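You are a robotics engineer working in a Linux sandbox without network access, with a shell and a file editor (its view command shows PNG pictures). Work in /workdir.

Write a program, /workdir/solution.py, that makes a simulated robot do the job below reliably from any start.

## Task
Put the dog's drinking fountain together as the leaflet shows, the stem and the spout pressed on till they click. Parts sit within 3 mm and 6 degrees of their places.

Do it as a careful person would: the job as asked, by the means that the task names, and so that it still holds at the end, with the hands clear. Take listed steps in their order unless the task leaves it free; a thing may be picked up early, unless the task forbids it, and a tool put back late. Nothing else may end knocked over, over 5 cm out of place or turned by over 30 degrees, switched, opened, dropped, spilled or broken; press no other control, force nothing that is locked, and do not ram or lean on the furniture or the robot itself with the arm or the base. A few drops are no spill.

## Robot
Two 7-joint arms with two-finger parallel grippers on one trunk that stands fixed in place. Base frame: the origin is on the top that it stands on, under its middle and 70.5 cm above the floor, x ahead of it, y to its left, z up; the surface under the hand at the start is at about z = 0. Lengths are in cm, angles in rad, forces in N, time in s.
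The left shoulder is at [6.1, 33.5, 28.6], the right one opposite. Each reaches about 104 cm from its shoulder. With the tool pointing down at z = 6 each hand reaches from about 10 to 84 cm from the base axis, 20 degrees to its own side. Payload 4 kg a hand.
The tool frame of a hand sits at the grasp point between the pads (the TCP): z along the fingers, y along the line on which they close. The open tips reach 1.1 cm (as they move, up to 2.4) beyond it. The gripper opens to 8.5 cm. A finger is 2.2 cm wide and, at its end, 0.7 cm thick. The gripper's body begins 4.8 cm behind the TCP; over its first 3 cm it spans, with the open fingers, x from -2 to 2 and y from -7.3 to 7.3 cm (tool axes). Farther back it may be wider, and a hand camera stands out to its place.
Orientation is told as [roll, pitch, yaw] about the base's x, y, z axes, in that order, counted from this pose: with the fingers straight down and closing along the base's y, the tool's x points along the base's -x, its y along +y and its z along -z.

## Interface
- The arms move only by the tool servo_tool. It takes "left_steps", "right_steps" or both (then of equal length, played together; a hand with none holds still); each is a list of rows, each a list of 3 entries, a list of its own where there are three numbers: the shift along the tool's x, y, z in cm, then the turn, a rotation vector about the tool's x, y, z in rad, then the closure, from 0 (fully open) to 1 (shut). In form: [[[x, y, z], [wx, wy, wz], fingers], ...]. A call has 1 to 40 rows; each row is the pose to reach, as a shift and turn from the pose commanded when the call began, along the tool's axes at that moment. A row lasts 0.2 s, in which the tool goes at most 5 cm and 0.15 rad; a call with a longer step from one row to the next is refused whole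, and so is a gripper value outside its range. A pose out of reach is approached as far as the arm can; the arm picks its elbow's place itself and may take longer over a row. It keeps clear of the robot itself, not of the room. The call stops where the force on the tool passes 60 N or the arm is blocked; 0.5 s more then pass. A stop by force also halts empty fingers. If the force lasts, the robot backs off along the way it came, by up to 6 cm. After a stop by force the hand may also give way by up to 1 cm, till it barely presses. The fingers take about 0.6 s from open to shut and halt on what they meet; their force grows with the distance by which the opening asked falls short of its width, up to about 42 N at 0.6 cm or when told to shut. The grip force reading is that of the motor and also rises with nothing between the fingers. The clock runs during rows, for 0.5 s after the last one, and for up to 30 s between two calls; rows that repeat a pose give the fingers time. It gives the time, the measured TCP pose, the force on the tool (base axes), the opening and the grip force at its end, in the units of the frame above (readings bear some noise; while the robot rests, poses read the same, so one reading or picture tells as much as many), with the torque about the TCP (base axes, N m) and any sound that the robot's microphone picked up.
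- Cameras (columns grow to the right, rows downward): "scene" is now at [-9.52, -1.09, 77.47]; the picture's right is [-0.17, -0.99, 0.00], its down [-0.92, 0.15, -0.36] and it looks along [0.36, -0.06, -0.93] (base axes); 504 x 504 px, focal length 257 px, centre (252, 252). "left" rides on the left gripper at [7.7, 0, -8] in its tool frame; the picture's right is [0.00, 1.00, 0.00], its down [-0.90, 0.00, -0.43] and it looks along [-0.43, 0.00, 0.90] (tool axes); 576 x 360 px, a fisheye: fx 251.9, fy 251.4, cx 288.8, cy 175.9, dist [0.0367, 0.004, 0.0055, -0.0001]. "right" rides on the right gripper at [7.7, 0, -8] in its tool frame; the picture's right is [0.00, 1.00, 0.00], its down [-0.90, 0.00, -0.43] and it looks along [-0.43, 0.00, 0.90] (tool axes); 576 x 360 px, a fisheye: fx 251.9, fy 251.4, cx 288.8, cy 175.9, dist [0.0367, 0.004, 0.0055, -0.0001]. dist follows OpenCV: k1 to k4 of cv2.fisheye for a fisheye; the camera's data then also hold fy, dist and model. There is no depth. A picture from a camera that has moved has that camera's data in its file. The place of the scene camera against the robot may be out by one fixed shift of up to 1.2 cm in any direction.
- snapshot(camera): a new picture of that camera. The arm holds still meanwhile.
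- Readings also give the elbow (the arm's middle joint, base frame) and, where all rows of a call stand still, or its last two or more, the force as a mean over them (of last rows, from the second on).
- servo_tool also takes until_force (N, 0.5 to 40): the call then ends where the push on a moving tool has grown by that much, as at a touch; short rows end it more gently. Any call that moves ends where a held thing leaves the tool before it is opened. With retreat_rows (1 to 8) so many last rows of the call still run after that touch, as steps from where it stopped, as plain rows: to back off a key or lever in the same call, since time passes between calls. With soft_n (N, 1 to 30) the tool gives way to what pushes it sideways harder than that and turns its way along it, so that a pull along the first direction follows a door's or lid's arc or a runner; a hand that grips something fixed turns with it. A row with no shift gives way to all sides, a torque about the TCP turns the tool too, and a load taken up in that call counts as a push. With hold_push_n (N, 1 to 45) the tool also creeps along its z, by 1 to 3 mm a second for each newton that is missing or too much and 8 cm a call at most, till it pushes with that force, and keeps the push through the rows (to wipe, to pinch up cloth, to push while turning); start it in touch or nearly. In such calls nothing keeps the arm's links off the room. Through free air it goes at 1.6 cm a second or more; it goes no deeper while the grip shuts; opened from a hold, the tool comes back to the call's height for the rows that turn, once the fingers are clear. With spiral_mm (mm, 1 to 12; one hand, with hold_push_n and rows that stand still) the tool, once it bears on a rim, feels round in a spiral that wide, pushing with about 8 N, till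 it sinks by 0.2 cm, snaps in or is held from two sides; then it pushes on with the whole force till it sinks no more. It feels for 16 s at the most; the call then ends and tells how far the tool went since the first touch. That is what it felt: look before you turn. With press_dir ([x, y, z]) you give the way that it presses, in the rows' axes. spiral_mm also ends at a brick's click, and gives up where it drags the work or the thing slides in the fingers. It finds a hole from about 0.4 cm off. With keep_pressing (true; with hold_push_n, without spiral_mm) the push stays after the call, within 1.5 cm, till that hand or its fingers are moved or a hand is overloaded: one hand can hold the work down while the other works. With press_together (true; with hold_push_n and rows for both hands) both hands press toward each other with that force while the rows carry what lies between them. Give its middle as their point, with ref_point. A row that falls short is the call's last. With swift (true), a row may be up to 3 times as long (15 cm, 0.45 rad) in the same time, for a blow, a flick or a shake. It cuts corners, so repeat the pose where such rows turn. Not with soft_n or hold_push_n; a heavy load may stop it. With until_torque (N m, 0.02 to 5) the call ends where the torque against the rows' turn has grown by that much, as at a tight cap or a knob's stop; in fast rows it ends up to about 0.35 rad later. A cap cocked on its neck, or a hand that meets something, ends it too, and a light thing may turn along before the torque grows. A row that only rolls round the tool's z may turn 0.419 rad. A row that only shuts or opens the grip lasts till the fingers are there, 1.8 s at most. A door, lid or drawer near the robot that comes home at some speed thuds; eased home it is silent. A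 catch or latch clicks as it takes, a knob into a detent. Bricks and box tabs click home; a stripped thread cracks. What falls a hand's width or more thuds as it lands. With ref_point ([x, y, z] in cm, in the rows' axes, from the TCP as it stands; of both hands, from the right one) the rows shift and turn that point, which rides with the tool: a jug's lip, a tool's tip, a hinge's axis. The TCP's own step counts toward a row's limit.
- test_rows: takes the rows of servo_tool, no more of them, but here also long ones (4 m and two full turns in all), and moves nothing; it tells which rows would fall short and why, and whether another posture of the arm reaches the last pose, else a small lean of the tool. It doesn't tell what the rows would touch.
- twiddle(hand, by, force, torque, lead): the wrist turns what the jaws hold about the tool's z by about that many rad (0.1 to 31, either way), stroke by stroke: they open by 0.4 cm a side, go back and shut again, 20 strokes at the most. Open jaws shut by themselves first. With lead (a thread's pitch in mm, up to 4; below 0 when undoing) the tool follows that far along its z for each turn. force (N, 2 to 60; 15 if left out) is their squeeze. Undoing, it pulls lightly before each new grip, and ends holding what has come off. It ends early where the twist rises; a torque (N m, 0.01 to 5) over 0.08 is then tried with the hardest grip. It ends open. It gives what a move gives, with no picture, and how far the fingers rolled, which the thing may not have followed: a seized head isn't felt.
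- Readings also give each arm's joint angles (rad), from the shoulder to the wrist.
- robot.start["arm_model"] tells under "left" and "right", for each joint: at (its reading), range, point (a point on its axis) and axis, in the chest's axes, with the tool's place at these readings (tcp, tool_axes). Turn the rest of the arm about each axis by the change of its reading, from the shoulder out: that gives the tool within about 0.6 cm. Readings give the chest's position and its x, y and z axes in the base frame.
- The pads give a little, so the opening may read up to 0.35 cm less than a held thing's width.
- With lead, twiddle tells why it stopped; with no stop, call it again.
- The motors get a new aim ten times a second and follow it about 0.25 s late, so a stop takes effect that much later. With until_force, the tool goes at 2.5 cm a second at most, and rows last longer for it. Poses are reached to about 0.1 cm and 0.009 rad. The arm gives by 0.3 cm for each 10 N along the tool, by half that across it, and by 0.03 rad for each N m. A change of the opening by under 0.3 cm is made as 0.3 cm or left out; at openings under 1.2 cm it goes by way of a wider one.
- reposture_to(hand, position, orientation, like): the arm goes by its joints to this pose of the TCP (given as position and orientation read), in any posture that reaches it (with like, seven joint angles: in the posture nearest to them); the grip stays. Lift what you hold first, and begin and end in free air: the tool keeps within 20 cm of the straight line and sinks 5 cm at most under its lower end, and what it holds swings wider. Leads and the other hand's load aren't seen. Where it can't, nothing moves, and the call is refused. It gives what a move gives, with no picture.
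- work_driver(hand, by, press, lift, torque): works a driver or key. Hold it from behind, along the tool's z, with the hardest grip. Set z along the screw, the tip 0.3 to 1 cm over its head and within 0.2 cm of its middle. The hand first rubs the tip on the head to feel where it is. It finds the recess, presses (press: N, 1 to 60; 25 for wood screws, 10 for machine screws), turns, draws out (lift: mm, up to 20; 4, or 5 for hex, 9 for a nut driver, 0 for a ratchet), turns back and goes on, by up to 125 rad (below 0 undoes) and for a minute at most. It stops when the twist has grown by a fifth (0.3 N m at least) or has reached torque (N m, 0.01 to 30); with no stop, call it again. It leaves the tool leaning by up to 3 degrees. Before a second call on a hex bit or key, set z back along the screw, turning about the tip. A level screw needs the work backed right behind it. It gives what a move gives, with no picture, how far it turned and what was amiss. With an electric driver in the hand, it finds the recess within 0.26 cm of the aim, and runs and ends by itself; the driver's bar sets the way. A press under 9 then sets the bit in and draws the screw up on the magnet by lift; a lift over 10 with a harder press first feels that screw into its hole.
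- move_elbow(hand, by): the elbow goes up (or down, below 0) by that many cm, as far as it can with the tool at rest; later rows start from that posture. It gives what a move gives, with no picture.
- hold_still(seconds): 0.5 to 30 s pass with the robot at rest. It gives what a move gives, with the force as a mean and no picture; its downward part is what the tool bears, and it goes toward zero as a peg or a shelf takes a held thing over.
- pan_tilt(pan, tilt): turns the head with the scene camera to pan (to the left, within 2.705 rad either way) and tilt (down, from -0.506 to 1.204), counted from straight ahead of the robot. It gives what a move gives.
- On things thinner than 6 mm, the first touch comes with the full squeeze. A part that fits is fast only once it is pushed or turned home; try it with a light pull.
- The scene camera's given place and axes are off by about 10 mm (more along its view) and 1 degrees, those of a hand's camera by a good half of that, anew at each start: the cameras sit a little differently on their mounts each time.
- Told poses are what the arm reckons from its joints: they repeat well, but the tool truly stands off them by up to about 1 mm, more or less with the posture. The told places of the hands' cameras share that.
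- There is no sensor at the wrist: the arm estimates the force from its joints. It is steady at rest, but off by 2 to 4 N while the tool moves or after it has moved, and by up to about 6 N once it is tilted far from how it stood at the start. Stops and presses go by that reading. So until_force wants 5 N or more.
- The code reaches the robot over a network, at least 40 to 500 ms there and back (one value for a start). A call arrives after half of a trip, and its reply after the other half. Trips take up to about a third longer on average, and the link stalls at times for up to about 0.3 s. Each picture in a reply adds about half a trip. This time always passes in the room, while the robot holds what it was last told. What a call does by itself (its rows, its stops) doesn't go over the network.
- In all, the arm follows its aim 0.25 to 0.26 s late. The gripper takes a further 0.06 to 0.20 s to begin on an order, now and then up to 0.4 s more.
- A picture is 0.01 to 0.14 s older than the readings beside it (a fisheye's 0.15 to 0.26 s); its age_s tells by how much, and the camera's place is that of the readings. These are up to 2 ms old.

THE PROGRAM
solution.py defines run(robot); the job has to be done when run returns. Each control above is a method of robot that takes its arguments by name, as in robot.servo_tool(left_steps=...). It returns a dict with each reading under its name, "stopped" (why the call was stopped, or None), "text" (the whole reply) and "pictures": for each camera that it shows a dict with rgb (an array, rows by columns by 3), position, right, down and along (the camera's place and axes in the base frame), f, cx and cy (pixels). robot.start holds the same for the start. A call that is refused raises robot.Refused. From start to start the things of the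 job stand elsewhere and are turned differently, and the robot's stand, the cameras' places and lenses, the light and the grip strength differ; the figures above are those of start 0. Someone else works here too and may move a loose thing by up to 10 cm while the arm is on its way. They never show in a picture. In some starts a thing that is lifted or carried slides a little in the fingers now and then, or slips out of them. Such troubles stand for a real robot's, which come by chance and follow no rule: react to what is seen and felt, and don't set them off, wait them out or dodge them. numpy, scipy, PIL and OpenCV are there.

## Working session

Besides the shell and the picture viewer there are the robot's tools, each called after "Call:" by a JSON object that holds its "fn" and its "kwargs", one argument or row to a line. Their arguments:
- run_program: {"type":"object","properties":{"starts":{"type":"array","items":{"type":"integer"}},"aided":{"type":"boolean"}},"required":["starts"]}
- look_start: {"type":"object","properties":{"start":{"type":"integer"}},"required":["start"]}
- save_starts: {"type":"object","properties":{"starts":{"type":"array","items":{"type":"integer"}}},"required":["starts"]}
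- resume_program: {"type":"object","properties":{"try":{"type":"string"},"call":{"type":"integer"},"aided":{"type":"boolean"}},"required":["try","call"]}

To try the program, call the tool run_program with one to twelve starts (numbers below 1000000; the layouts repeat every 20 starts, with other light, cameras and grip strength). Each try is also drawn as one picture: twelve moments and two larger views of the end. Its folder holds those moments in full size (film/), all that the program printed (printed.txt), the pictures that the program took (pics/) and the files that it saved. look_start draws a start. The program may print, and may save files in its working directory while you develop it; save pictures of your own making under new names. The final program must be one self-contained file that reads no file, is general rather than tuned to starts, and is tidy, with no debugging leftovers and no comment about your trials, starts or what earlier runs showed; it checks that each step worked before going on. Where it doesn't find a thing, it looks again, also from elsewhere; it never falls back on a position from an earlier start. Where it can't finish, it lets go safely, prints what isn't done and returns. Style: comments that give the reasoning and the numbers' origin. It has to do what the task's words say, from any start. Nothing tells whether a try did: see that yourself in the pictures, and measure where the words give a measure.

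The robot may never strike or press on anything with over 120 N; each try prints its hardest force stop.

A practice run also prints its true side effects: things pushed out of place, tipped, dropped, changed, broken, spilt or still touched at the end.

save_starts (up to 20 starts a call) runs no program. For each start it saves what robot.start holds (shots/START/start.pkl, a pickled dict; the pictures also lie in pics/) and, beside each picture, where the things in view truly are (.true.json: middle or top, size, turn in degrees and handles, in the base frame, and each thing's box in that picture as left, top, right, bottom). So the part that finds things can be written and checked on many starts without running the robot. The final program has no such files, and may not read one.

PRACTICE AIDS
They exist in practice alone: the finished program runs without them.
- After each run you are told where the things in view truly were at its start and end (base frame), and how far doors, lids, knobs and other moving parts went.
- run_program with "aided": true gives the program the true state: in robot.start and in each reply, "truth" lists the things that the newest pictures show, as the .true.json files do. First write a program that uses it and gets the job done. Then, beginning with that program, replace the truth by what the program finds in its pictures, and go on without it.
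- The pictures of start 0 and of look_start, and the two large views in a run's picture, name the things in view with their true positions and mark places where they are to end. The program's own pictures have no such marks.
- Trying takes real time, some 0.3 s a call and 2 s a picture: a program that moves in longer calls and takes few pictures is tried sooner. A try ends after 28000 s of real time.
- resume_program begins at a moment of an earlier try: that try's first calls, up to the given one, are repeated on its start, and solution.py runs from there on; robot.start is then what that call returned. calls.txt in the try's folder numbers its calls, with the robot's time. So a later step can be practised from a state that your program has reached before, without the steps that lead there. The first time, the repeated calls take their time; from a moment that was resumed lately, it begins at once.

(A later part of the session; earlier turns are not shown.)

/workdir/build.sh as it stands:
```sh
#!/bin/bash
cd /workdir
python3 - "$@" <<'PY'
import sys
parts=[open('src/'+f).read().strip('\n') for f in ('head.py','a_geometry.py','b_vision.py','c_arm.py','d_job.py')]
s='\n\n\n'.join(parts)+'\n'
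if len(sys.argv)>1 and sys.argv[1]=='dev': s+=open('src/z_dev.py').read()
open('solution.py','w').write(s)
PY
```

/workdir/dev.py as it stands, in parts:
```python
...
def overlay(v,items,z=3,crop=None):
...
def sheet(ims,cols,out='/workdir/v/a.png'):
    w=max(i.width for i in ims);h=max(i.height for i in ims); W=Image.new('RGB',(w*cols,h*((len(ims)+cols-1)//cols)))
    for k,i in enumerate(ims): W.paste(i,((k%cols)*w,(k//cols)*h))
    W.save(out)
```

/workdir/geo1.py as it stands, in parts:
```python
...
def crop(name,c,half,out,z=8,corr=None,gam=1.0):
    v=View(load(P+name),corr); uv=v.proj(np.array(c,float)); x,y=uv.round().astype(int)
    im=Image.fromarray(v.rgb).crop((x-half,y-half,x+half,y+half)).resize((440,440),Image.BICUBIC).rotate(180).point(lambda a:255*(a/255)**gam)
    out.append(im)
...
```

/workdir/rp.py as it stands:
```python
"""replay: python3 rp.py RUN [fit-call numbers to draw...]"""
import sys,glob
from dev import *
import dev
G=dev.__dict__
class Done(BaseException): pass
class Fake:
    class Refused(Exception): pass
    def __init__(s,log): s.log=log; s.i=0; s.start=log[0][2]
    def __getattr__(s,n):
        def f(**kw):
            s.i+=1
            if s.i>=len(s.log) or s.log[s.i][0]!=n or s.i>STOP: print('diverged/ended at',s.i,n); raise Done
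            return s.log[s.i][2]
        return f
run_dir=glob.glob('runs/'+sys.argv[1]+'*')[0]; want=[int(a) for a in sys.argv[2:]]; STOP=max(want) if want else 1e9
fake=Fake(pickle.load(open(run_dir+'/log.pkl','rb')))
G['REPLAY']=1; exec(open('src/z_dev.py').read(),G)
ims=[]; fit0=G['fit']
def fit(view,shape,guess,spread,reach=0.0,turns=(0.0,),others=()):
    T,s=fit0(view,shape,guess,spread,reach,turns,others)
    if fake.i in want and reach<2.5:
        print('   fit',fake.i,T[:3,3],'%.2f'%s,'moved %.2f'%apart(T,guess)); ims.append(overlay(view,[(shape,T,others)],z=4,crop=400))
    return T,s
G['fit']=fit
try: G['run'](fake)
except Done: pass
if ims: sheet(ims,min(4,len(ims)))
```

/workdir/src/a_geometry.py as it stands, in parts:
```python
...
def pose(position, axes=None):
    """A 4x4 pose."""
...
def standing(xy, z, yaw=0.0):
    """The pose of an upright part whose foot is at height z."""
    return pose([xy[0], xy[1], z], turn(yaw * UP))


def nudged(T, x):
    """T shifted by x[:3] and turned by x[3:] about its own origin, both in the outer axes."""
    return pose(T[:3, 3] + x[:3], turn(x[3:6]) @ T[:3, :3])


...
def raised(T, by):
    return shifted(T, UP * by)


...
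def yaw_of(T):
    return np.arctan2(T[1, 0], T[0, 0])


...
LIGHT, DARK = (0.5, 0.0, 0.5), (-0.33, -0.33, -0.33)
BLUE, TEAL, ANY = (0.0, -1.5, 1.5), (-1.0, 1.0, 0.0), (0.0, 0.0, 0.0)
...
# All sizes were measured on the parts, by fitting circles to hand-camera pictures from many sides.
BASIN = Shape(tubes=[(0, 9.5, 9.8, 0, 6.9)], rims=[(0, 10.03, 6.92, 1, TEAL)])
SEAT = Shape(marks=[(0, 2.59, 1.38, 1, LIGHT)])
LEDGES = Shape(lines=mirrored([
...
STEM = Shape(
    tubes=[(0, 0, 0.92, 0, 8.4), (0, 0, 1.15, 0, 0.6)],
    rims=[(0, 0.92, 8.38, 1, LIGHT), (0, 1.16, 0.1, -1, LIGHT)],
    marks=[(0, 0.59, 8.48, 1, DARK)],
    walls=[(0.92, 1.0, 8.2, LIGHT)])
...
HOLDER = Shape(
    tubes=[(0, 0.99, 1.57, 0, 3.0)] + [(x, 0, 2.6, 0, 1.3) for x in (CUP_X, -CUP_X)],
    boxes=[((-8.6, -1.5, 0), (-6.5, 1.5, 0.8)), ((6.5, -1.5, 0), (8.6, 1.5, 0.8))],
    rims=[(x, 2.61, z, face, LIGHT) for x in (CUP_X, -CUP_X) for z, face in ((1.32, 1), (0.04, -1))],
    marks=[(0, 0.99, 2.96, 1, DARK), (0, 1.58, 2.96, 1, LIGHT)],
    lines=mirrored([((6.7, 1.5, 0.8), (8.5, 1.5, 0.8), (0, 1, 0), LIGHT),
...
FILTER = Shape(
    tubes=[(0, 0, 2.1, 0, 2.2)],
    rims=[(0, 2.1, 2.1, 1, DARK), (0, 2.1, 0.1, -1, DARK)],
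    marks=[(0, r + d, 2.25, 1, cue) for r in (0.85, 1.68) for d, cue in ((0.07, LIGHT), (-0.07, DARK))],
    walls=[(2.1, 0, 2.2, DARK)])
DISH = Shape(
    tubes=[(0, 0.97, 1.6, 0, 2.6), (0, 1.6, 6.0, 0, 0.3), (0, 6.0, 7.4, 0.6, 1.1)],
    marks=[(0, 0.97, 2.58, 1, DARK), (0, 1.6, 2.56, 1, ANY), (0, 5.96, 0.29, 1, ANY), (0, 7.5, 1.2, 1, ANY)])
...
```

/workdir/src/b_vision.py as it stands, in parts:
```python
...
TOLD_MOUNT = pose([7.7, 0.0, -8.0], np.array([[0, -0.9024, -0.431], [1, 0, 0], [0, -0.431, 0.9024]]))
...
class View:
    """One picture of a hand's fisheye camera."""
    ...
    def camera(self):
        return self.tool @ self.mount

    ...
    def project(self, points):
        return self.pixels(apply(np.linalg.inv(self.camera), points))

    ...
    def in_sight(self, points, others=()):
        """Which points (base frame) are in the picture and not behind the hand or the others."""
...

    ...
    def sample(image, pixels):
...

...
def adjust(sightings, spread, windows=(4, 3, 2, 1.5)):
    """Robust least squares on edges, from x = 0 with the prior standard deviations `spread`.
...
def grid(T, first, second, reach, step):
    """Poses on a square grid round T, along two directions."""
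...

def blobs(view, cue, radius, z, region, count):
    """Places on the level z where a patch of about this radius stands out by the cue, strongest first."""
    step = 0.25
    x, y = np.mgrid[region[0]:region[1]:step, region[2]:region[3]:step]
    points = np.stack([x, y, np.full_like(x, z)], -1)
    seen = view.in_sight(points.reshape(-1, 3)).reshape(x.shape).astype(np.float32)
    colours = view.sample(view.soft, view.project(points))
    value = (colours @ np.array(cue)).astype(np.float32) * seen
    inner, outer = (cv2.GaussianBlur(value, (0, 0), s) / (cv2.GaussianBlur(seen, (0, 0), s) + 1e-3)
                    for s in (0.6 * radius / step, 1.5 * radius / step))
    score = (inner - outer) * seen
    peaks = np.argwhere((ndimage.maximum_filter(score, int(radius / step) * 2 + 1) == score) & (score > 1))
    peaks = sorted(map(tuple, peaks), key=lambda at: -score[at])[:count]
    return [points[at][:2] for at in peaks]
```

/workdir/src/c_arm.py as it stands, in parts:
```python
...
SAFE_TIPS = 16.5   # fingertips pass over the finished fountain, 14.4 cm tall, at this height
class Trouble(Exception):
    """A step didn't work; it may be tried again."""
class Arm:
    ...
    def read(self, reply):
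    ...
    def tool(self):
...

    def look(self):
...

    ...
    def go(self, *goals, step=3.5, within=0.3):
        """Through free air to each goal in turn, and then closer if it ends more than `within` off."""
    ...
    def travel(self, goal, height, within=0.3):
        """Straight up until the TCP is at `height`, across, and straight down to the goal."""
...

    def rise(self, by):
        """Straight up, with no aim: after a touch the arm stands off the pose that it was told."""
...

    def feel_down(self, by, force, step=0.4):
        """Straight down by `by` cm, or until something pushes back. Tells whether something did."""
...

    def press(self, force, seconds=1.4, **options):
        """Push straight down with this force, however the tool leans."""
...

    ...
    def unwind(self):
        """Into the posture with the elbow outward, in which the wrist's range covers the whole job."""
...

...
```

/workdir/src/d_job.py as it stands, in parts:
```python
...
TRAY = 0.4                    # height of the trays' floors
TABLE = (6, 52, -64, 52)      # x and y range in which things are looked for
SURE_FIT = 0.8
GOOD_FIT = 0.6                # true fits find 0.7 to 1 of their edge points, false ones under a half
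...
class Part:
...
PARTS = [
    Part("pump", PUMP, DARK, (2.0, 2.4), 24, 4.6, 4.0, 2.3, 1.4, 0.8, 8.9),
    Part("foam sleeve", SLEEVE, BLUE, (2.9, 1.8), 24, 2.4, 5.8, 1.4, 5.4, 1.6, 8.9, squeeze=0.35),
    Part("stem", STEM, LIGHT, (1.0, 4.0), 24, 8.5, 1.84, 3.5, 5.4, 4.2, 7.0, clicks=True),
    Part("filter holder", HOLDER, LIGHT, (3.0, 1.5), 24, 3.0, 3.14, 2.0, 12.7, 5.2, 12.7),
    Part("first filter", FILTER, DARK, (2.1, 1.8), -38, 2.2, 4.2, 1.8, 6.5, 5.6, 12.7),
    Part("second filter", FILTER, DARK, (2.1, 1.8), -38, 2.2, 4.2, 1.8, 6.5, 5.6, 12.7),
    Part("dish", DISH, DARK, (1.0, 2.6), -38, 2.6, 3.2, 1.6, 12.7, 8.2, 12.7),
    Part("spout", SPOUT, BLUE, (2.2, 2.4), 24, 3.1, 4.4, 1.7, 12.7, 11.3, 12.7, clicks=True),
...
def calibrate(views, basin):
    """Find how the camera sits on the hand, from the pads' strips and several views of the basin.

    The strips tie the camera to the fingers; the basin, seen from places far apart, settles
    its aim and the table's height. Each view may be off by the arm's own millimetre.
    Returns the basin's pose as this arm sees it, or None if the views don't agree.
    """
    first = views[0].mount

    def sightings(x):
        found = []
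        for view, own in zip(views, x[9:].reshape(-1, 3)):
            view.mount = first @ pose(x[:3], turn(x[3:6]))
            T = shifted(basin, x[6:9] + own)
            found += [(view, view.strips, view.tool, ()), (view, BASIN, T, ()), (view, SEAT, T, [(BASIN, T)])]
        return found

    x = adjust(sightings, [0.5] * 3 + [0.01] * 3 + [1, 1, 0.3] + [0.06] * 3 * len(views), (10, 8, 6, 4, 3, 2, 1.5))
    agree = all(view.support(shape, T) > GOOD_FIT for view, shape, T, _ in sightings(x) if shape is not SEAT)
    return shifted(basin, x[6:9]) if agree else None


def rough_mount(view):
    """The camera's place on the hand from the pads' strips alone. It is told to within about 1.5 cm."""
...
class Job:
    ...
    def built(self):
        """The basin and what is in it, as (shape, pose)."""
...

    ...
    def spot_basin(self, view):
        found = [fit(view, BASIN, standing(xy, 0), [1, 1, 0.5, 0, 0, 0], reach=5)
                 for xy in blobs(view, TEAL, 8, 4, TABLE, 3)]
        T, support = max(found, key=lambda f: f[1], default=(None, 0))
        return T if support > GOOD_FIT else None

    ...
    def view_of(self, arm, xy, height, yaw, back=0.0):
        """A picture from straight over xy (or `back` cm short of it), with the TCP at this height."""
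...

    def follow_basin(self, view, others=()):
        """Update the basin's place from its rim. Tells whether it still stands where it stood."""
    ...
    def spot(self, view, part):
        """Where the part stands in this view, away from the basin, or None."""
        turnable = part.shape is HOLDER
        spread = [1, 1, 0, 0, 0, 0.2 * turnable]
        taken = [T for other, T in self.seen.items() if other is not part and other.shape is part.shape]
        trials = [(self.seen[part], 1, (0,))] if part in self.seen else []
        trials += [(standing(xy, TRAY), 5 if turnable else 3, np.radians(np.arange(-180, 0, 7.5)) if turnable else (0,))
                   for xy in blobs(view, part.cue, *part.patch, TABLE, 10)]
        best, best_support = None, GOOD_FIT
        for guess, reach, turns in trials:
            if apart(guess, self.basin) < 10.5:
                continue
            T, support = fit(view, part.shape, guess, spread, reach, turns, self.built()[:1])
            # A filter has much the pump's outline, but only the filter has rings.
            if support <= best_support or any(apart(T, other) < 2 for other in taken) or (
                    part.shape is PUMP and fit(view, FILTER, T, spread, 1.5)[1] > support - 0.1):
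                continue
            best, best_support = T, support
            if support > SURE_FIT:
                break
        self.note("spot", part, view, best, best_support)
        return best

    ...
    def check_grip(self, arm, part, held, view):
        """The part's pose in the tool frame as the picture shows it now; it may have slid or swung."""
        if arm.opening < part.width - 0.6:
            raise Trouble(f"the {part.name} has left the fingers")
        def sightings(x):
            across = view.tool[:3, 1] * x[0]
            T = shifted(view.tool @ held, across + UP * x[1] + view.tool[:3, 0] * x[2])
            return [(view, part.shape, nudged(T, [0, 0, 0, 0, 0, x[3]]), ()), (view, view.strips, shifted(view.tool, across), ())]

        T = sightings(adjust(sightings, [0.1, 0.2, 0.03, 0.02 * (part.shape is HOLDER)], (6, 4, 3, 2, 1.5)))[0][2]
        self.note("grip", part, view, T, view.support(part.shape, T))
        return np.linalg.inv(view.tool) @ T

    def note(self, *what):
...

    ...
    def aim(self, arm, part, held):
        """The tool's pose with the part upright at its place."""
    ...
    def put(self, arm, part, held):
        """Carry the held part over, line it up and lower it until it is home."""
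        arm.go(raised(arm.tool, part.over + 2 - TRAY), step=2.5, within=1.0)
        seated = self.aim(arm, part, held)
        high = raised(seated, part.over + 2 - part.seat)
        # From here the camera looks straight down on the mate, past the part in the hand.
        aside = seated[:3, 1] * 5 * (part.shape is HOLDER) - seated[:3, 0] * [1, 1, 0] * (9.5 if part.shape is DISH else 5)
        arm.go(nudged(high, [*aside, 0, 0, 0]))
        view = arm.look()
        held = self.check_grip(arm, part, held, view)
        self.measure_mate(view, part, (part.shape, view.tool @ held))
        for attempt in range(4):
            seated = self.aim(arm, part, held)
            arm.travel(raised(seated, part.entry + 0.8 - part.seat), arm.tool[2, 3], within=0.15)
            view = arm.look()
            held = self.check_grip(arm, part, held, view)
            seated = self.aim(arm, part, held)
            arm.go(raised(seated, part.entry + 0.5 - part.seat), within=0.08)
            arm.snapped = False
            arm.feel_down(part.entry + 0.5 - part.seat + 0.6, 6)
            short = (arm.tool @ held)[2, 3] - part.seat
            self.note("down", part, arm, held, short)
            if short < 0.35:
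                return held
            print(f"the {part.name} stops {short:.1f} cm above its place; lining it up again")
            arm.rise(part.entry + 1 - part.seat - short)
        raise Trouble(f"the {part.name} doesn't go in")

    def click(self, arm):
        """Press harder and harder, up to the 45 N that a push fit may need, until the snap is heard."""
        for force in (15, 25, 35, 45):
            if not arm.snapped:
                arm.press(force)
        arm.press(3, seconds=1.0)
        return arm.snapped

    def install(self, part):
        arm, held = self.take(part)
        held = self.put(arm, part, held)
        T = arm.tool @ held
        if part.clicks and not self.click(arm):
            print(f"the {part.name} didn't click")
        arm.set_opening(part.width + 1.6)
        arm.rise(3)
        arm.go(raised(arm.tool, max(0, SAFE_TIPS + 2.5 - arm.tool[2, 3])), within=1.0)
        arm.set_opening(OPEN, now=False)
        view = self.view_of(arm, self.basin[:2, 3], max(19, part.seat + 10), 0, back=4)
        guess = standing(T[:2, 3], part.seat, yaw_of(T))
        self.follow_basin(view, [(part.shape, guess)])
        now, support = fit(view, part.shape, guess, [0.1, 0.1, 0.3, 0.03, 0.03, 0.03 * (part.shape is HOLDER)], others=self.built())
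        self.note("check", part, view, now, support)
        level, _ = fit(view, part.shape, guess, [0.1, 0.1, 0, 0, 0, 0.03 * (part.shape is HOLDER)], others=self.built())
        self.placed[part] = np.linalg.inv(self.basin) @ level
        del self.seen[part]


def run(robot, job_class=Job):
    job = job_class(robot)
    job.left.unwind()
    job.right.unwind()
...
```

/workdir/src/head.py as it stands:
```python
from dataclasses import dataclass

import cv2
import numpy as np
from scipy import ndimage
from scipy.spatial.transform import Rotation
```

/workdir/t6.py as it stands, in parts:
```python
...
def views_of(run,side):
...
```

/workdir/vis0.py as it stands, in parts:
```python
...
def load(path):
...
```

```bash
cd /workdir
python3 - <<'E'
s=open('src/a_geometry.py').read()
s=s.replace("rims=[(0, 10.03, 6.92, 1, TEAL)]","rims=[(0, 9.87, 6.97, 1, TEAL)]").replace("marks=[(0, 2.59, 1.38, 1, LIGHT)]","marks=[(0, 2.59, 1.25, 1, LIGHT)]")
open('src/a_geometry.py','w').write(s)
s=open('src/d_job.py').read()
s=s.replace("[1, 1, 0.3] + [0.06]","[1, 1, 0.1] + [0.06]")
a=s.index('        for attempt in range(4):\n            seated'); b=s.index('    def click')
s=s[:a]+'''        for attempt in range(3):
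            seated = self.aim(arm, part, held)
            arm.travel(raised(seated, part.entry + 0.8 - part.seat), arm.tool[2, 3], within=0.15)
            view = arm.look()
            held = self.check_grip(arm, part, held, view)
            seated = self.aim(arm, part, held)
            arm.go(raised(seated, part.entry + 0.5 - part.seat), within=0.08)
            arm.snapped = False
            goal = 3.2 if part.squeeze else part.seat
            arm.feel_down(part.entry + 0.5 - goal + 0.6 * (not part.squeeze), 6)
            short = (arm.tool @ held)[2, 3] - goal
            self.note("down", part, arm, held, short)
            if short > 0.35:
                arm.press(10, spiral_mm=4)
                short = (arm.tool @ held)[2, 3] - goal
                self.note("down", part, arm, held, short)
            if short < 0.35:
                return held
            print(f"the {part.name} stops {short:.1f} cm above its place; lining it up again")
            arm.rise(part.entry + 1 - goal - short)
        raise Trouble(f"the {part.name} doesn't go in")

'''+s[b:]
a=s.index('        view = self.view_of(arm, self.basin[:2, 3], max(19'); b=s.index('        del self.seen')
s=s[:a]+'''        guess = standing(T[:2, 3], part.seat, yaw_of(T))
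        height = max(SAFE_TIPS * (STEM in [p.shape for p in (*self.placed, part)]), 12)
        views = [self.view_of(arm, T[:2, 3], height, 0, back=back) for back in (6, 0)]
        self.follow_basin(views[-1], [(part.shape, guess)])
        swivel = 0.03 * (part.shape is HOLDER)
        now = nudged(guess, adjust(lambda x: [(view, part.shape, nudged(guess, x), self.built()) for view in views],
                                   [0.2, 0.2, 0.3, 0.05, 0.05, swivel], (6, 4, 3, 2, 1.5)))
        self.note("check", part, views[-1], now, min(view.support(part.shape, now, self.built()) for view in views))
        level, support = fit(views[-1], part.shape, guess, [0.1, 0.1, 0, 0, 0, swivel], others=self.built())
        self.note("level", part, views[-1], level, support)
        self.placed[part] = np.linalg.inv(self.basin) @ level
'''+s[b:]
s=s.replace("[0.1, 0.2, 0.03, 0.02 * (part.shape is HOLDER)]","[0.1, 0.02, 0.02, 0.02 * (part.shape is HOLDER)]")
open('src/d_job.py','w').write(s)
E
./build.sh dev
```

```text
(no output)
```

Call:
{"fn": "run_program", "kwargs": {
  "starts": [1],
  "aided": true
}}

```text
start 1: the program ran to its end; ended at 245 s after 155 calls; force stops 0; side effects: none; picture: runs/011_start1/film.png
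truly, at the start (base frame, cm): fountain basin middle [28.0, -7.7, 3.5], turned -91.0 degrees; fountain pump middle [25.5, 23.0, 2.7], turned -86.0 degrees; foam sleeve middle [24.8, 32.5, 1.6], turned -86.0 degrees; filter holder middle [34.9, 29.7, 1.9], turned -86.0 degrees; drinking dish middle [29.5, -46.8, 1.7], turned -79.0 degrees; carbon filter middle [22.4, -33.4, 1.5], turned -79.0 degrees; carbon filter middle [31.2, -31.7, 1.5], turned -79.0 degrees; riser stem middle [26.0, 15.1, 4.7], turned -86.0 degrees; fountain spout middle [36.0, 15.2, 2.0], turned -86.0 degrees; coffee dripper middle [50.7, -67.8, 15.9], turned 170.0 degrees; fountain leaflet middle [54.0, 18.0, 13.3], turned -90.0 degrees; coffee carafe middle [50.4, -67.7, 5.8], turned 170.0 degrees; coffee pad middle [40.0, -62.5, 1.8], turned 0.0 degrees; filter tray middle [28.5, -41.9, 0.6], turned -79.0 degrees; coffee pad middle [40.0, -62.5, 0.6], turned 0.0 degrees; coffee mill crank middle [29.0, -78.7, 19.8], turned to 0.0 degrees (shut 0.0, open 360.0)
truly, at the end (base frame, cm): fountain basin middle [28.0, -7.7, 3.5], turned -91.0 degrees; fountain pump middle [28.0, -7.7, 3.1], turned -42.0 degrees; foam sleeve middle [28.0, -7.7, 2.8], turned -99.0 degrees; filter holder middle [28.0, -7.7, 6.7], turned -91.0 degrees; drinking dish middle [29.5, -46.8, 1.7], turned -79.0 degrees; carbon filter middle [22.4, -33.4, 1.5], turned -79.0 degrees; carbon filter middle [31.2, -31.7, 1.5], turned -79.0 degrees; riser stem middle [28.0, -7.7, 8.5], turned -85.0 degrees; fountain spout middle [36.0, 15.2, 2.0], turned -86.0 degrees; filter tray middle [28.5, -41.9, 0.6], turned -79.0 degrees; pump tray middle [30.3, 25.4, 1.2], turned -86.0 degrees; fountain leaflet middle [54.0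, 18.0, 13.3], turned -90.0 degrees; coffee pad middle [40.0, -62.5, 1.8], turned 0.0 degrees; coffee dripper middle [50.7, -67.8, 15.9], turned 170.0 degrees; coffee mill middle [29.0, -72.0, 8.3], turned -90.0 degrees; coffee mill drawer middle [26.8, -72.0, 3.2], slid to 0.0 (shut 0.0, open 7.5)
truly, parts that move: coffee mill crank turns from 0 (shut) to 360 (open) degrees: 0 at the start, 0 to 0 on the way, 0 at the end; coffee mill drawer slides from 0 (shut) to 75 (open) mm: 0 at the start, 0 to 0 on the way, 0 at the end
the first filter isn't where it was seen; looking again
the first filter isn't where it was seen; looking again
the first filter isn't where it was seen; looking again
the first filter isn't where it was seen; looking again
the first filter isn't where it was seen; looking again
the first filter isn't where it was seen; looking again
Traceback (most recent call last):
<run_path>.Trouble: the first filter can't be gripped
lowest elbow 53.81 cpu 19 t 245.3
```

```bash
cd /workdir && grep -v " spot " $(ls -d runs/* | tail -1)/dev.txt | cut -c1-200 | head -120
```

```text
   repost 5.2 left [-0.937, 0.145, -1.148, 1.751, 0.133, 1.335, 2.608] [8.5, 37.99, 70.3]
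   repost 21.3 right [-0.948, 0.155, -1.166, 1.751, 0.143, 1.335, 2.588] [8.71, -38.28, 70.21]
  .10 calib  right [ 0.54 -0.07 -0.55] [-2.  7.  0.] [28.07 -7.72  0.04] [[28.0, -7.7, 3.5]]
  .17 calib  left [-0.3   0.2   0.07] [-0.  7. -4.] [27.96 -7.58 -0.07] [[28.0, -7.7, 3.5]]
  .25 pregrip pump 0.87 [-0.24  0.01  3.76] err [-0.1   0.08 -0.  ] tilt 0/0
  .26 grip pump 0.72 [-0.23 -0.03  3.8 ] err [-0.11  0.07 -0.01] tilt 1/0
  .29 grip pump 0.87 [-0.23 -0.01  3.8 ] err [ 0.05  0.09 -0.07] tilt 1/0
  .29 basin  0.95 [27.98 -7.57  0.  ] err [-0.02  0.13] yaw -0.1
  .31 grip pump 0.66 [-0.22 -0.06  3.81] err [-0.03  0.03 -0.07] tilt 1/0
  .33 down pump short -0.09 F [1.3 0.8 0.6] at [28.   -7.59  0.71] lean 0.09
  .40 basin  0.98 [27.96 -7.57 -0.03] err [-0.04  0.03] yaw -0.1
  .40 check pump 0.67 [27.98 -7.73  0.78] err [-0.01 -0.01 -0.02] tilt 3/0
  .40 level pump 0.91 [28.01 -7.59  0.8 ] err [ 0.01  0.01 -0.  ] tilt 0/0
  .48 pregrip foam sleeve 1.00 [-0.27 -0.02  2.68] err [-0.03  0.05  0.  ] tilt 0/0
  .49 grip foam sleeve 0.71 [-0.28 -0.    2.72] err [-0.04 -0.03 -0.02] tilt 1/0
  .52 grip foam sleeve 0.38 [-0.27 -0.    2.72] err [-0.03  0.    0.04] tilt 1/0
  .52 basin  0.98 [27.96 -7.59 -0.02] err [-0.04  0.01] yaw -0.1
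  .54 grip foam sleeve 0.41 [-0.26 -0.    2.73] err [-0.02  0.07  0.1 ] tilt 1/0
  .57 down foam sleeve short -0.03 F [ 0.6  1.7 -1.5] at [27.95 -7.61  3.17] lean 0.21
  .64 basin  0.99 [27.99 -7.59 -0.01] err [-0.01  0.01] yaw -0.1
  .64 check foam sleeve 1.00 [28.03 -7.61  1.63] err [0.06 0.08 0.03] tilt 1/0
  .64 level foam sleeve 1.00 [28.08 -7.63  1.6 ] err [0.08 0.07 0.  ] tilt 0/0
  .72 pregrip stem 0.98 [-0.04 -0.07  5.16] err [ 0.02  0.05 -0.05] tilt 0/0
  .73 grip stem 0.96 [0.07 0.04 5.19] err [-0.01  0.13 -0.07] tilt 1/0
  .76 grip stem 1.00 [0.07 0.04 5.19] err [ 0.06  0.14 -0.08] tilt 1/0
  .76 basin  0.98 [27.95 -7.57  0.02] err [-0.05  0.03] yaw -0.1
  .79 grip stem 1.00 [ 0.07 -0.01  5.18] err [ 0.04  0.09 -0.05] tilt 1/0
  .81 down stem short 0.05 F [0.2 0.5 0.3] at [28.04 -7.62  4.25] lean 0.01
   #83 t=136.8 ['heard: snap']
  .91 basin  0.98 [27.99 -7.59  0.04] err [-0.01  0.11] yaw -0.1
  .91 check stem 0.90 [28.   -7.62  4.1 ] err [ 0.02  0.09 -0.15] tilt 0/0
  .91 level stem 1.00 [28.06 -7.6   4.2 ] err [ 0.06  0.1  -0.05] tilt 0/0
  .99 pregrip filter holder 0.82 [-0.01 -0.01  3.52] err [-0.06  0.07  0.  ] tilt 0/0 yaw -0.1
  .100 grip filter holder 0.83 [0.01 0.   3.53] err [-0.03  0.05  0.01] tilt 1/0 yaw -0.1
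  .103 grip filter holder 0.80 [ 0.01 -0.    3.53] err [-0.03  0.11 -0.05] tilt 1/0 yaw -0.1
  .103 basin  1.00 [27.96 -7.55 -0.  ] err [-0.04  0.15] yaw -0.1
  .103 mate stem 0.88 [28.04 -7.53  4.2 ] err [ 0.04  0.17 -0.05] tilt 0/0
  .105 grip filter holder 0.80 [ 0.01 -0.01  3.52] err [-0.03  0.07  0.04] tilt 1/0 yaw -0.1
  .107 down filter holder short 0.02 F [0.  0.5 0.8] at [28.   -7.55  5.22] lean 0.00
  .114 basin  1.00 [27.94 -7.63  0.01] err [-0.06  0.07] yaw -0.1
  .114 check filter holder 0.71 [28.   -7.66  5.25] err [0.02 0.03 0.05] tilt 1/0 yaw 0.1
  .114 level filter holder 0.87 [28.03 -7.66  5.2 ] err [0.03 0.04 0.  ] tilt 0/0 yaw 0.0
the first filter isn't where it was seen; looking again
the first filter isn't where it was seen; looking again
the first filter isn't where it was seen; looking again
the first filter isn't where it was seen; looking again
the first filter isn't where it was seen; looking again
the first filter isn't where it was seen; looking again
Traceback (most recent call last):
  File "solution.py", line 997, in run
    try: _run(rec)
         ~~~~^^^^^
  File "solution.py", line 948, in run
    job.install(part)
    ~~~~~~~~~~~^^^^^^
  File "solution.py", line 917, in install
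    arm, held = self.take(part)
                ~~~~~~~~~^^^^^^
  File "solution.py", line 817, in take
    raise Trouble(f"the {part.name} can't be gripped")
<run_path>.Trouble: the first filter can't be gripped
lowest elbow 53.81 cpu 19 t 245.3
```

```bash
cd /workdir && grep " spot " runs/011_start1/dev.txt | tail -6| cut -c1-200; time python3 rp.py 011 119 120 121 | tail -4; ls runs/011_start1/pics | tail -30 | grep png | head -3
```

```text
  .148 spot first filter 0.75 [35.77 15.9   0.4 ] err [ 4.57 47.6   0.  ] tilt 0/0
  .148 spot second filter None
  .148 spot dish 0.91 [ 29.58 -46.84   0.4 ] err [ 0.08 -0.04  0.  ] tilt 0/0
  .155 spot first filter 0.67 [35.81 15.97  0.4 ] err [ 4.61 47.67  0.  ] tilt 0/0
  .155 spot second filter None
  .155 spot dish 0.90 [ 29.55 -46.86   0.4 ] err [ 0.05 -0.06  0.  ] tilt 0/0
  .117 spot dish 0.89 [ 29.53 -46.83   0.4 ] err [ 0.03 -0.03  0.  ] tilt 0/0
   fit 119 [36.04 15.02  0.4 ] 0.19 moved 0.83
the first filter isn't where it was seen; looking again
diverged/ended at 122 servo_tool
136_left.png
138_left.png
142_right.png
real	0m9.291s
user	0m10.884s
sys	0m0.288s
```

View /workdir/v/a.png

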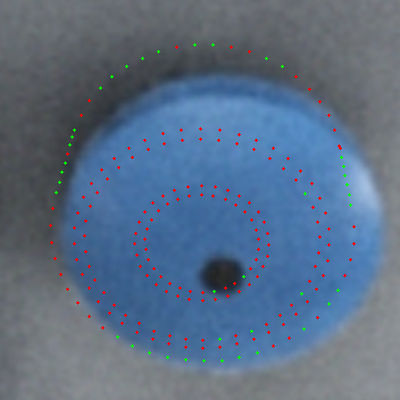

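```bash
cd /workdir && cat > t8.py <<'E'
from t6 import *
vs=views_of('011','right'); rough_mount(vs[0]); calibrate(vs[:3],standing([28,-7.7],0)); m=vs[0].mount
v=vs[3]; v.mount=m; print(v.i,v.camera[:3,3]); ims=[]
print(blobs(v,DARK,2.1,1.8,TABLE,10))
for t in v.truth:
    if t['name']=='carbon filter':
        T,s=fit(v,FILTER,standing(t['centre'][:2],.4),[1,1,0,0,0,0],3); print(T[:3,3],s)
        ims.append(overlay(v,[(FILTER,T,())],z=8,crop=350))
m0=rough_mount(View(load('runs/006_start0/pics/000_right'),TOLD_MOUNT,8.53)) if 0 else None
fs=sorted(glob.glob('runs/006_start0/pics/*_right.png')); print([f[-13:-10] for f in fs])
ims+= [Image.open(f).crop((190,60,390,260)).resize((350,350),Image.LANCZOS) for f in fs[2:4]]
sheet(ims,4)
E
python3 t8.py
```

```text
117 [ 26.455 -35.679  34.043]
[array([33.  , -0.75]), array([35.5, 13.5]), array([ 29.5, -46.5]), array([23.25,  0.25]), array([35.75,  9.  ]), array([ 25.25, -17.75]), array([ 33.  , -10.25]), array([ 30.25, -17.25]), array([46.25,  8.  ]), array([ 32. , -55.5])]
[ 22.425 -33.428   0.4  ] 0.990521327014218
[ 31.258 -31.755   0.4  ] 0.933649289099526
['080', '112', '115', '118', '120', '122', '125', '127', '129', '133', '135', '139', '141', '143', '145', '148', '150', '152', '155', '158', '161', '163', '166', '168', '170', '172', '175', '177', '180']
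```

View /workdir/v/a.png

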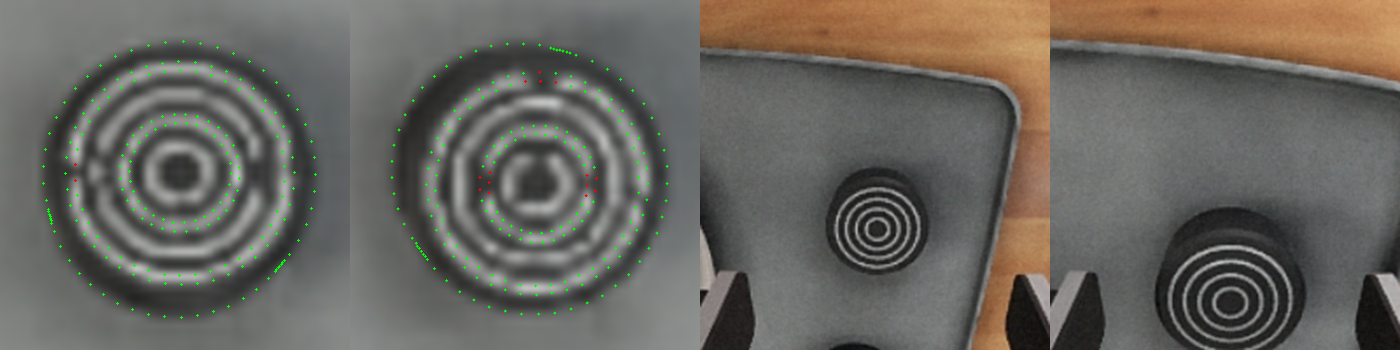

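```bash
cd /workdir && python3 - <<'E'
s=open('src/b_vision.py').read()
a=s.index('def blobs')
s=s[:a]+'''def tint(view, cue):
    """How teal, blue, white or black each pixel is. Logarithms make that independent of the light."""
    red, green, blue = np.moveaxis(np.log(view.sharp + 20), -1, 0)
    if cue == DARK:
        # Eroding wipes out the filters' thin light rings.
        return -cv2.erode(np.maximum(np.maximum(red, green), blue), np.ones((3, 3)))
    return {TEAL: green - red, BLUE: blue - green, LIGHT: np.minimum(red, blue)}[cue]


def blobs(view, cue, radius, z, count, within=27):
    """Places on the level z, near the camera, where a patch of this radius stands out; strongest first."""
    step = 0.25
    points = grid(pose([*view.camera[:2, 3], z]), *np.eye(3)[:2], within + 4, step)[:, :3, 3]
    side = round(np.sqrt(len(points)))
    seen = view.in_sight(points).reshape(side, side).astype(np.float32)
    points = points.reshape(side, side, 3)
    value = view.sample(tint(view, cue), view.project(points)) * seen
    inner, outer = (cv2.GaussianBlur(value, (0, 0), s) / (cv2.GaussianBlur(seen, (0, 0), s) + 1e-3)
                    for s in (0.6 * radius / step, 1.5 * radius / step))
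    score = (inner - outer) * seen * (np.linalg.norm(points[..., :2] - view.camera[:2, 3], axis=-1) < within)
    peaks = np.argwhere((ndimage.maximum_filter(score, int(radius / step) * 2 + 1) == score) & (score > 0.02))
    peaks = sorted(map(tuple, peaks), key=lambda at: -score[at])[:count]
    return [points[at][:2] for at in peaks]
'''
open('src/b_vision.py','w').write(s)
s=open('src/d_job.py').read()
s=s.replace("blobs(view, TEAL, 8, 4, TABLE, 3)","blobs(view, TEAL, 8, 4, 3)").replace("blobs(view, part.cue, *part.patch, TABLE, 10)","blobs(view, part.cue, *part.patch, 8)")
s=s.replace('Part("dish", DISH, DARK, (1.0, 2.6)','Part("dish", DISH, LIGHT, (6.0, 1.2)')
s=s.replace("TABLE = (6, 52, -64, 52)      # x and y range in which things are looked for\n","")
open('src/d_job.py','w').write(s)
E
cat > t9.py <<'E'
from dev import *
import collections
TN={'pump':'fountain pump','foam sleeve':'foam sleeve','stem':'riser stem','filter holder':'filter holder','first filter':'carbon filter','dish':'drinking dish','spout':'fountain spout'}
R=collections.defaultdict(list)
for k in range(20):
    r=pickle.load(open(f'shots/{k}/start.pkl','rb'))
    for side in ('left','right'):
        v=View(r['pictures'][side],TOLD_MOUNT,r[side+'_width']); rough_mount(v)
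        if v.support(v.strips,v.tool)<.9: print('mount',k,side,v.support(v.strips,v.tool))
        th=json.load(open(f'shots/{k}/pics/000_{side}.true.json'))['things']
        for p in PARTS:
            if p.name not in TN: continue
            B=None
            for t in th:
                c=np.array(t['centre'])
                if t['name']==TN[p.name] and np.linalg.norm(c[:2]-v.camera[:2,3])<25 and v.in_sight(c+np.array([[3,0,0],[-3,0,0],[0,3,0],[0,-3,0]])).all():
                    B=B or blobs(v,p.cue,*p.patch,20); d=[np.linalg.norm(b-c[:2]) for b in B]; i=int(np.argmin(d)); R[p.name].append('%d/%.1f'%(i,d[i]))
for n,l in R.items(): print(n,*l)
E
python3 t9.py
```

```text
filter holder 4/5.0 3/4.8 3/4.7 8/2.9 13/2.3 1/4.9 2/4.8 5/4.2 6/3.0
spout 0/0.5 0/0.5 0/0.5 0/0.7 4/2.8 0/0.9 0/0.5 0/0.4 0/0.7 0/0.8 0/0.6 0/0.8 0/0.5
first filter 3/0.9 3/1.4 2/1.2 5/2.1 3/1.8 1/1.5 1/1.6 4/2.1 5/1.5 3/1.0 1/1.5 3/1.1 3/1.1 2/0.7
dish 0/3.4 0/2.6 0/2.4 0/2.8 0/2.1 0/4.8 0/2.5 0/2.7 0/2.6
pump 0/1.0
foam sleeve 1/1.7
```

```bash
cd /workdir && python3 - <<'E'
s=open('src/d_job.py').read()
s=s.replace("5 if turnable else 3, np.radians","6 if part.shape in (HOLDER, DISH) else 3, np.radians")
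open('src/d_job.py','w').write(s)
E
./build.sh dev
```

```text
(no output)
```

Call:
{"fn": "run_program", "kwargs": {
  "starts": [1,2,3],
  "aided": true
}}

```text
start 1: the program ran to its end; ended at 302 s after 214 calls; force stops 0; side effects: none; picture: runs/012_start1/film.png
truly, at the start (base frame, cm): fountain basin middle [28.0, -7.7, 3.5], turned -91.0 degrees; fountain pump middle [25.5, 23.0, 2.7], turned -86.0 degrees; foam sleeve middle [24.8, 32.5, 1.6], turned -86.0 degrees; filter holder middle [34.9, 29.7, 1.9], turned -86.0 degrees; drinking dish middle [29.5, -46.8, 1.7], turned -79.0 degrees; carbon filter middle [22.4, -33.4, 1.5], turned -79.0 degrees; carbon filter middle [31.2, -31.7, 1.5], turned -79.0 degrees; riser stem middle [26.0, 15.1, 4.7], turned -86.0 degrees; fountain spout middle [36.0, 15.2, 2.0], turned -86.0 degrees; coffee dripper middle [50.7, -67.8, 15.9], turned 170.0 degrees; fountain leaflet middle [54.0, 18.0, 13.3], turned -90.0 degrees; coffee carafe middle [50.4, -67.7, 5.8], turned 170.0 degrees; coffee pad middle [40.0, -62.5, 1.8], turned 0.0 degrees; filter tray middle [28.5, -41.9, 0.6], turned -79.0 degrees; coffee pad middle [40.0, -62.5, 0.6], turned 0.0 degrees; coffee mill crank middle [29.0, -78.7, 19.8], turned to 0.0 degrees (shut 0.0, open 360.0)
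truly, at the end (base frame, cm): fountain basin middle [28.0, -7.7, 3.5], turned -91.0 degrees; filter holder middle [28.0, -7.7, 6.7], turned -91.0 degrees; drinking dish middle [28.0, -7.8, 9.5], turned -22.0 degrees; fountain spout middle [28.0, -7.7, 12.9], turned -86.0 degrees; pump tray middle [30.3, 25.4, 1.2], turned -86.0 degrees; fountain leaflet middle [54.0, 18.0, 13.3], turned -90.0 degrees; filter tray middle [28.5, -41.9, 0.6], turned -79.0 degrees; coffee pad middle [40.0, -62.5, 1.8], turned 0.0 degrees; coffee pad middle [40.0, -62.5, 0.6], turned 0.0 degrees
truly, parts that move: coffee mill crank turns from 0 (shut) to 360 (open) degrees: 0 at the start, 0 to 0 on the way, 0 at the end; coffee mill drawer slides from 0 (shut) to 75 (open) mm: 0 at the start, 0 to 0 on the way, 0 at the end
lowest elbow 53.81 cpu 12 t 302.3

start 2: the program ran to its end; ended at 306 s after 217 calls; force stops 0; side effects: none; picture: runs/012_start2/film.png
truly, at the start (base frame, cm): fountain basin middle [22.9, -2.3, 3.5], turned -97.0 degrees; fountain pump middle [21.7, 25.2, 2.7], turned -90.0 degrees; foam sleeve middle [21.7, 34.7, 1.6], turned -90.0 degrees; filter holder middle [31.5, 31.2, 1.9], turned -90.0 degrees; drinking dish middle [26.0, -39.7, 1.7], turned -92.0 degrees; carbon filter middle [21.9, -25.1, 1.5], turned -92.0 degrees; carbon filter middle [30.9, -25.3, 1.5], turned -92.0 degrees; riser stem middle [21.7, 17.2, 4.7], turned -90.0 degrees; fountain spout middle [31.7, 16.7, 2.0], turned -90.0 degrees; fountain leaflet middle [49.0, 23.0, 13.3], turned -90.0 degrees; coffee dripper middle [45.7, -62.8, 15.9], turned 170.0 degrees; filter tray middle [26.1, -34.7, 0.6], turned -92.0 degrees; pump tray middle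 [26.7, 27.2, 1.2], turned -90.0 degrees; coffee pad middle [35.0, -57.5, 1.8], turned 0.0 degrees
truly, at the end (base frame, cm): fountain basin middle [22.9, -2.3, 3.5], turned -97.0 degrees; filter holder middle [23.0, -2.3, 6.7], turned -97.0 degrees; drinking dish middle [23.0, -2.4, 9.5], turned -63.0 degrees; carbon filter middle [22.5, -6.5, 6.7], turned -160.0 degrees; fountain spout middle [23.0, -2.3, 12.9], turned -83.0 degrees; fountain leaflet middle [49.0, 23.0, 13.3], turned -90.0 degrees; pump tray middle [26.7, 27.2, 1.2], turned -90.0 degrees; filter tray middle [26.1, -34.7, 0.6], turned -92.0 degrees; coffee pad middle [35.0, -57.5, 1.8], turned 0.0 degrees; coffee pad middle [35.0, -57.5, 0.6], turned 0.0 degrees; coffee dripper middle [45.7, -62.8, 15.9], turned 170.0 degrees; coffee carafe middle [45.4, -62.7, 5.8], turned 170.0 degrees; coffee mill middle [24.0, -67.0, 8.3], turned -90.0 degrees
truly, parts that move: coffee mill drawer slides from 0 (shut) to 75 (open) mm: 0 at the start, 0 to 0 on the way, 0 at the end
lowest elbow 53.5 cpu 11 t 305.9

start 3: the program ran to its end; ended at 142 s after 95 calls; force stops 0; side effects: none; picture: runs/012_start3/film.png
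truly, at the start (base frame, cm): fountain basin middle [24.5, -7.4, 3.5], turned -90.0 degrees; fountain pump middle [20.4, 27.9, 2.7], turned -90.0 degrees; foam sleeve middle [20.4, 37.4, 1.6], turned -90.0 degrees; filter holder middle [30.2, 33.9, 1.9], turned -90.0 degrees; drinking dish middle [25.2, -39.6, 1.7], turned -92.0 degrees; carbon filter middle [21.1, -25.0, 1.5], turned -92.0 degrees; carbon filter middle [30.1, -25.2, 1.5], turned -92.0 degrees; riser stem middle [20.3, 19.9, 4.7], turned -90.0 degrees; fountain spout middle [30.3, 19.4, 2.0], turned -90.0 degrees; fountain leaflet middle [48.4, 24.2, 13.3], turned -89.0 degrees; filter tray middle [25.3, -34.6, 0.6], turned -92.0 degrees; pump tray middle [25.4, 29.9, 1.2], turned -90.0 degrees; coffee dripper middle [45.7, -62.8, 15.9], turned 170.0 degrees
truly, at the end (base frame, cm): fountain basin middle [24.5, -7.4, 3.5], turned -90.0 degrees; fountain pump middle [24.5, -7.4, 3.1], turned -90.0 degrees; foam sleeve middle [24.5, -7.4, 2.8], turned -118.0 degrees; filter holder middle [30.2, 33.9, 1.9], turned -90.0 degrees; drinking dish middle [25.2, -39.6, 1.7], turned -92.0 degrees; carbon filter middle [21.1, -25.0, 1.5], turned -92.0 degrees; carbon filter middle [30.1, -25.2, 1.5], turned -92.0 degrees; riser stem middle [20.3, 19.9, 4.7], turned -90.0 degrees; fountain spout middle [30.3, 19.4, 2.0], turned -90.0 degrees; fountain leaflet middle [48.4, 24.2, 13.3], turned -89.0 degrees; pump tray middle [25.4, 29.9, 1.2], turned -90.0 degrees; filter tray middle [25.3, -34.6, 0.6], turned -92.0 degrees; coffee pad middle [35.0, -57.5, 1.8], turned 0.0 degrees; coffee pad middle [35.0, -57.5, 0.6], turned 0.0 degrees; coffee dripper middle [45.7, -62.8, 15.9], turned 170.0 degrees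; coffee carafe middle [45.4, -62.7, 5.8], turned 170.0 degrees
the stem isn't where it was seen; looking again
the stem isn't where it was seen; looking again
the stem isn't where it was seen; looking again
the stem isn't where it was seen; looking again
the stem isn't where it was seen; looking again
the stem isn't where it was seen; looking again
Traceback (most recent call last):
<run_path>.Trouble: the stem can't be gripped
lowest elbow 52.11 cpu 10 t 141.7
```

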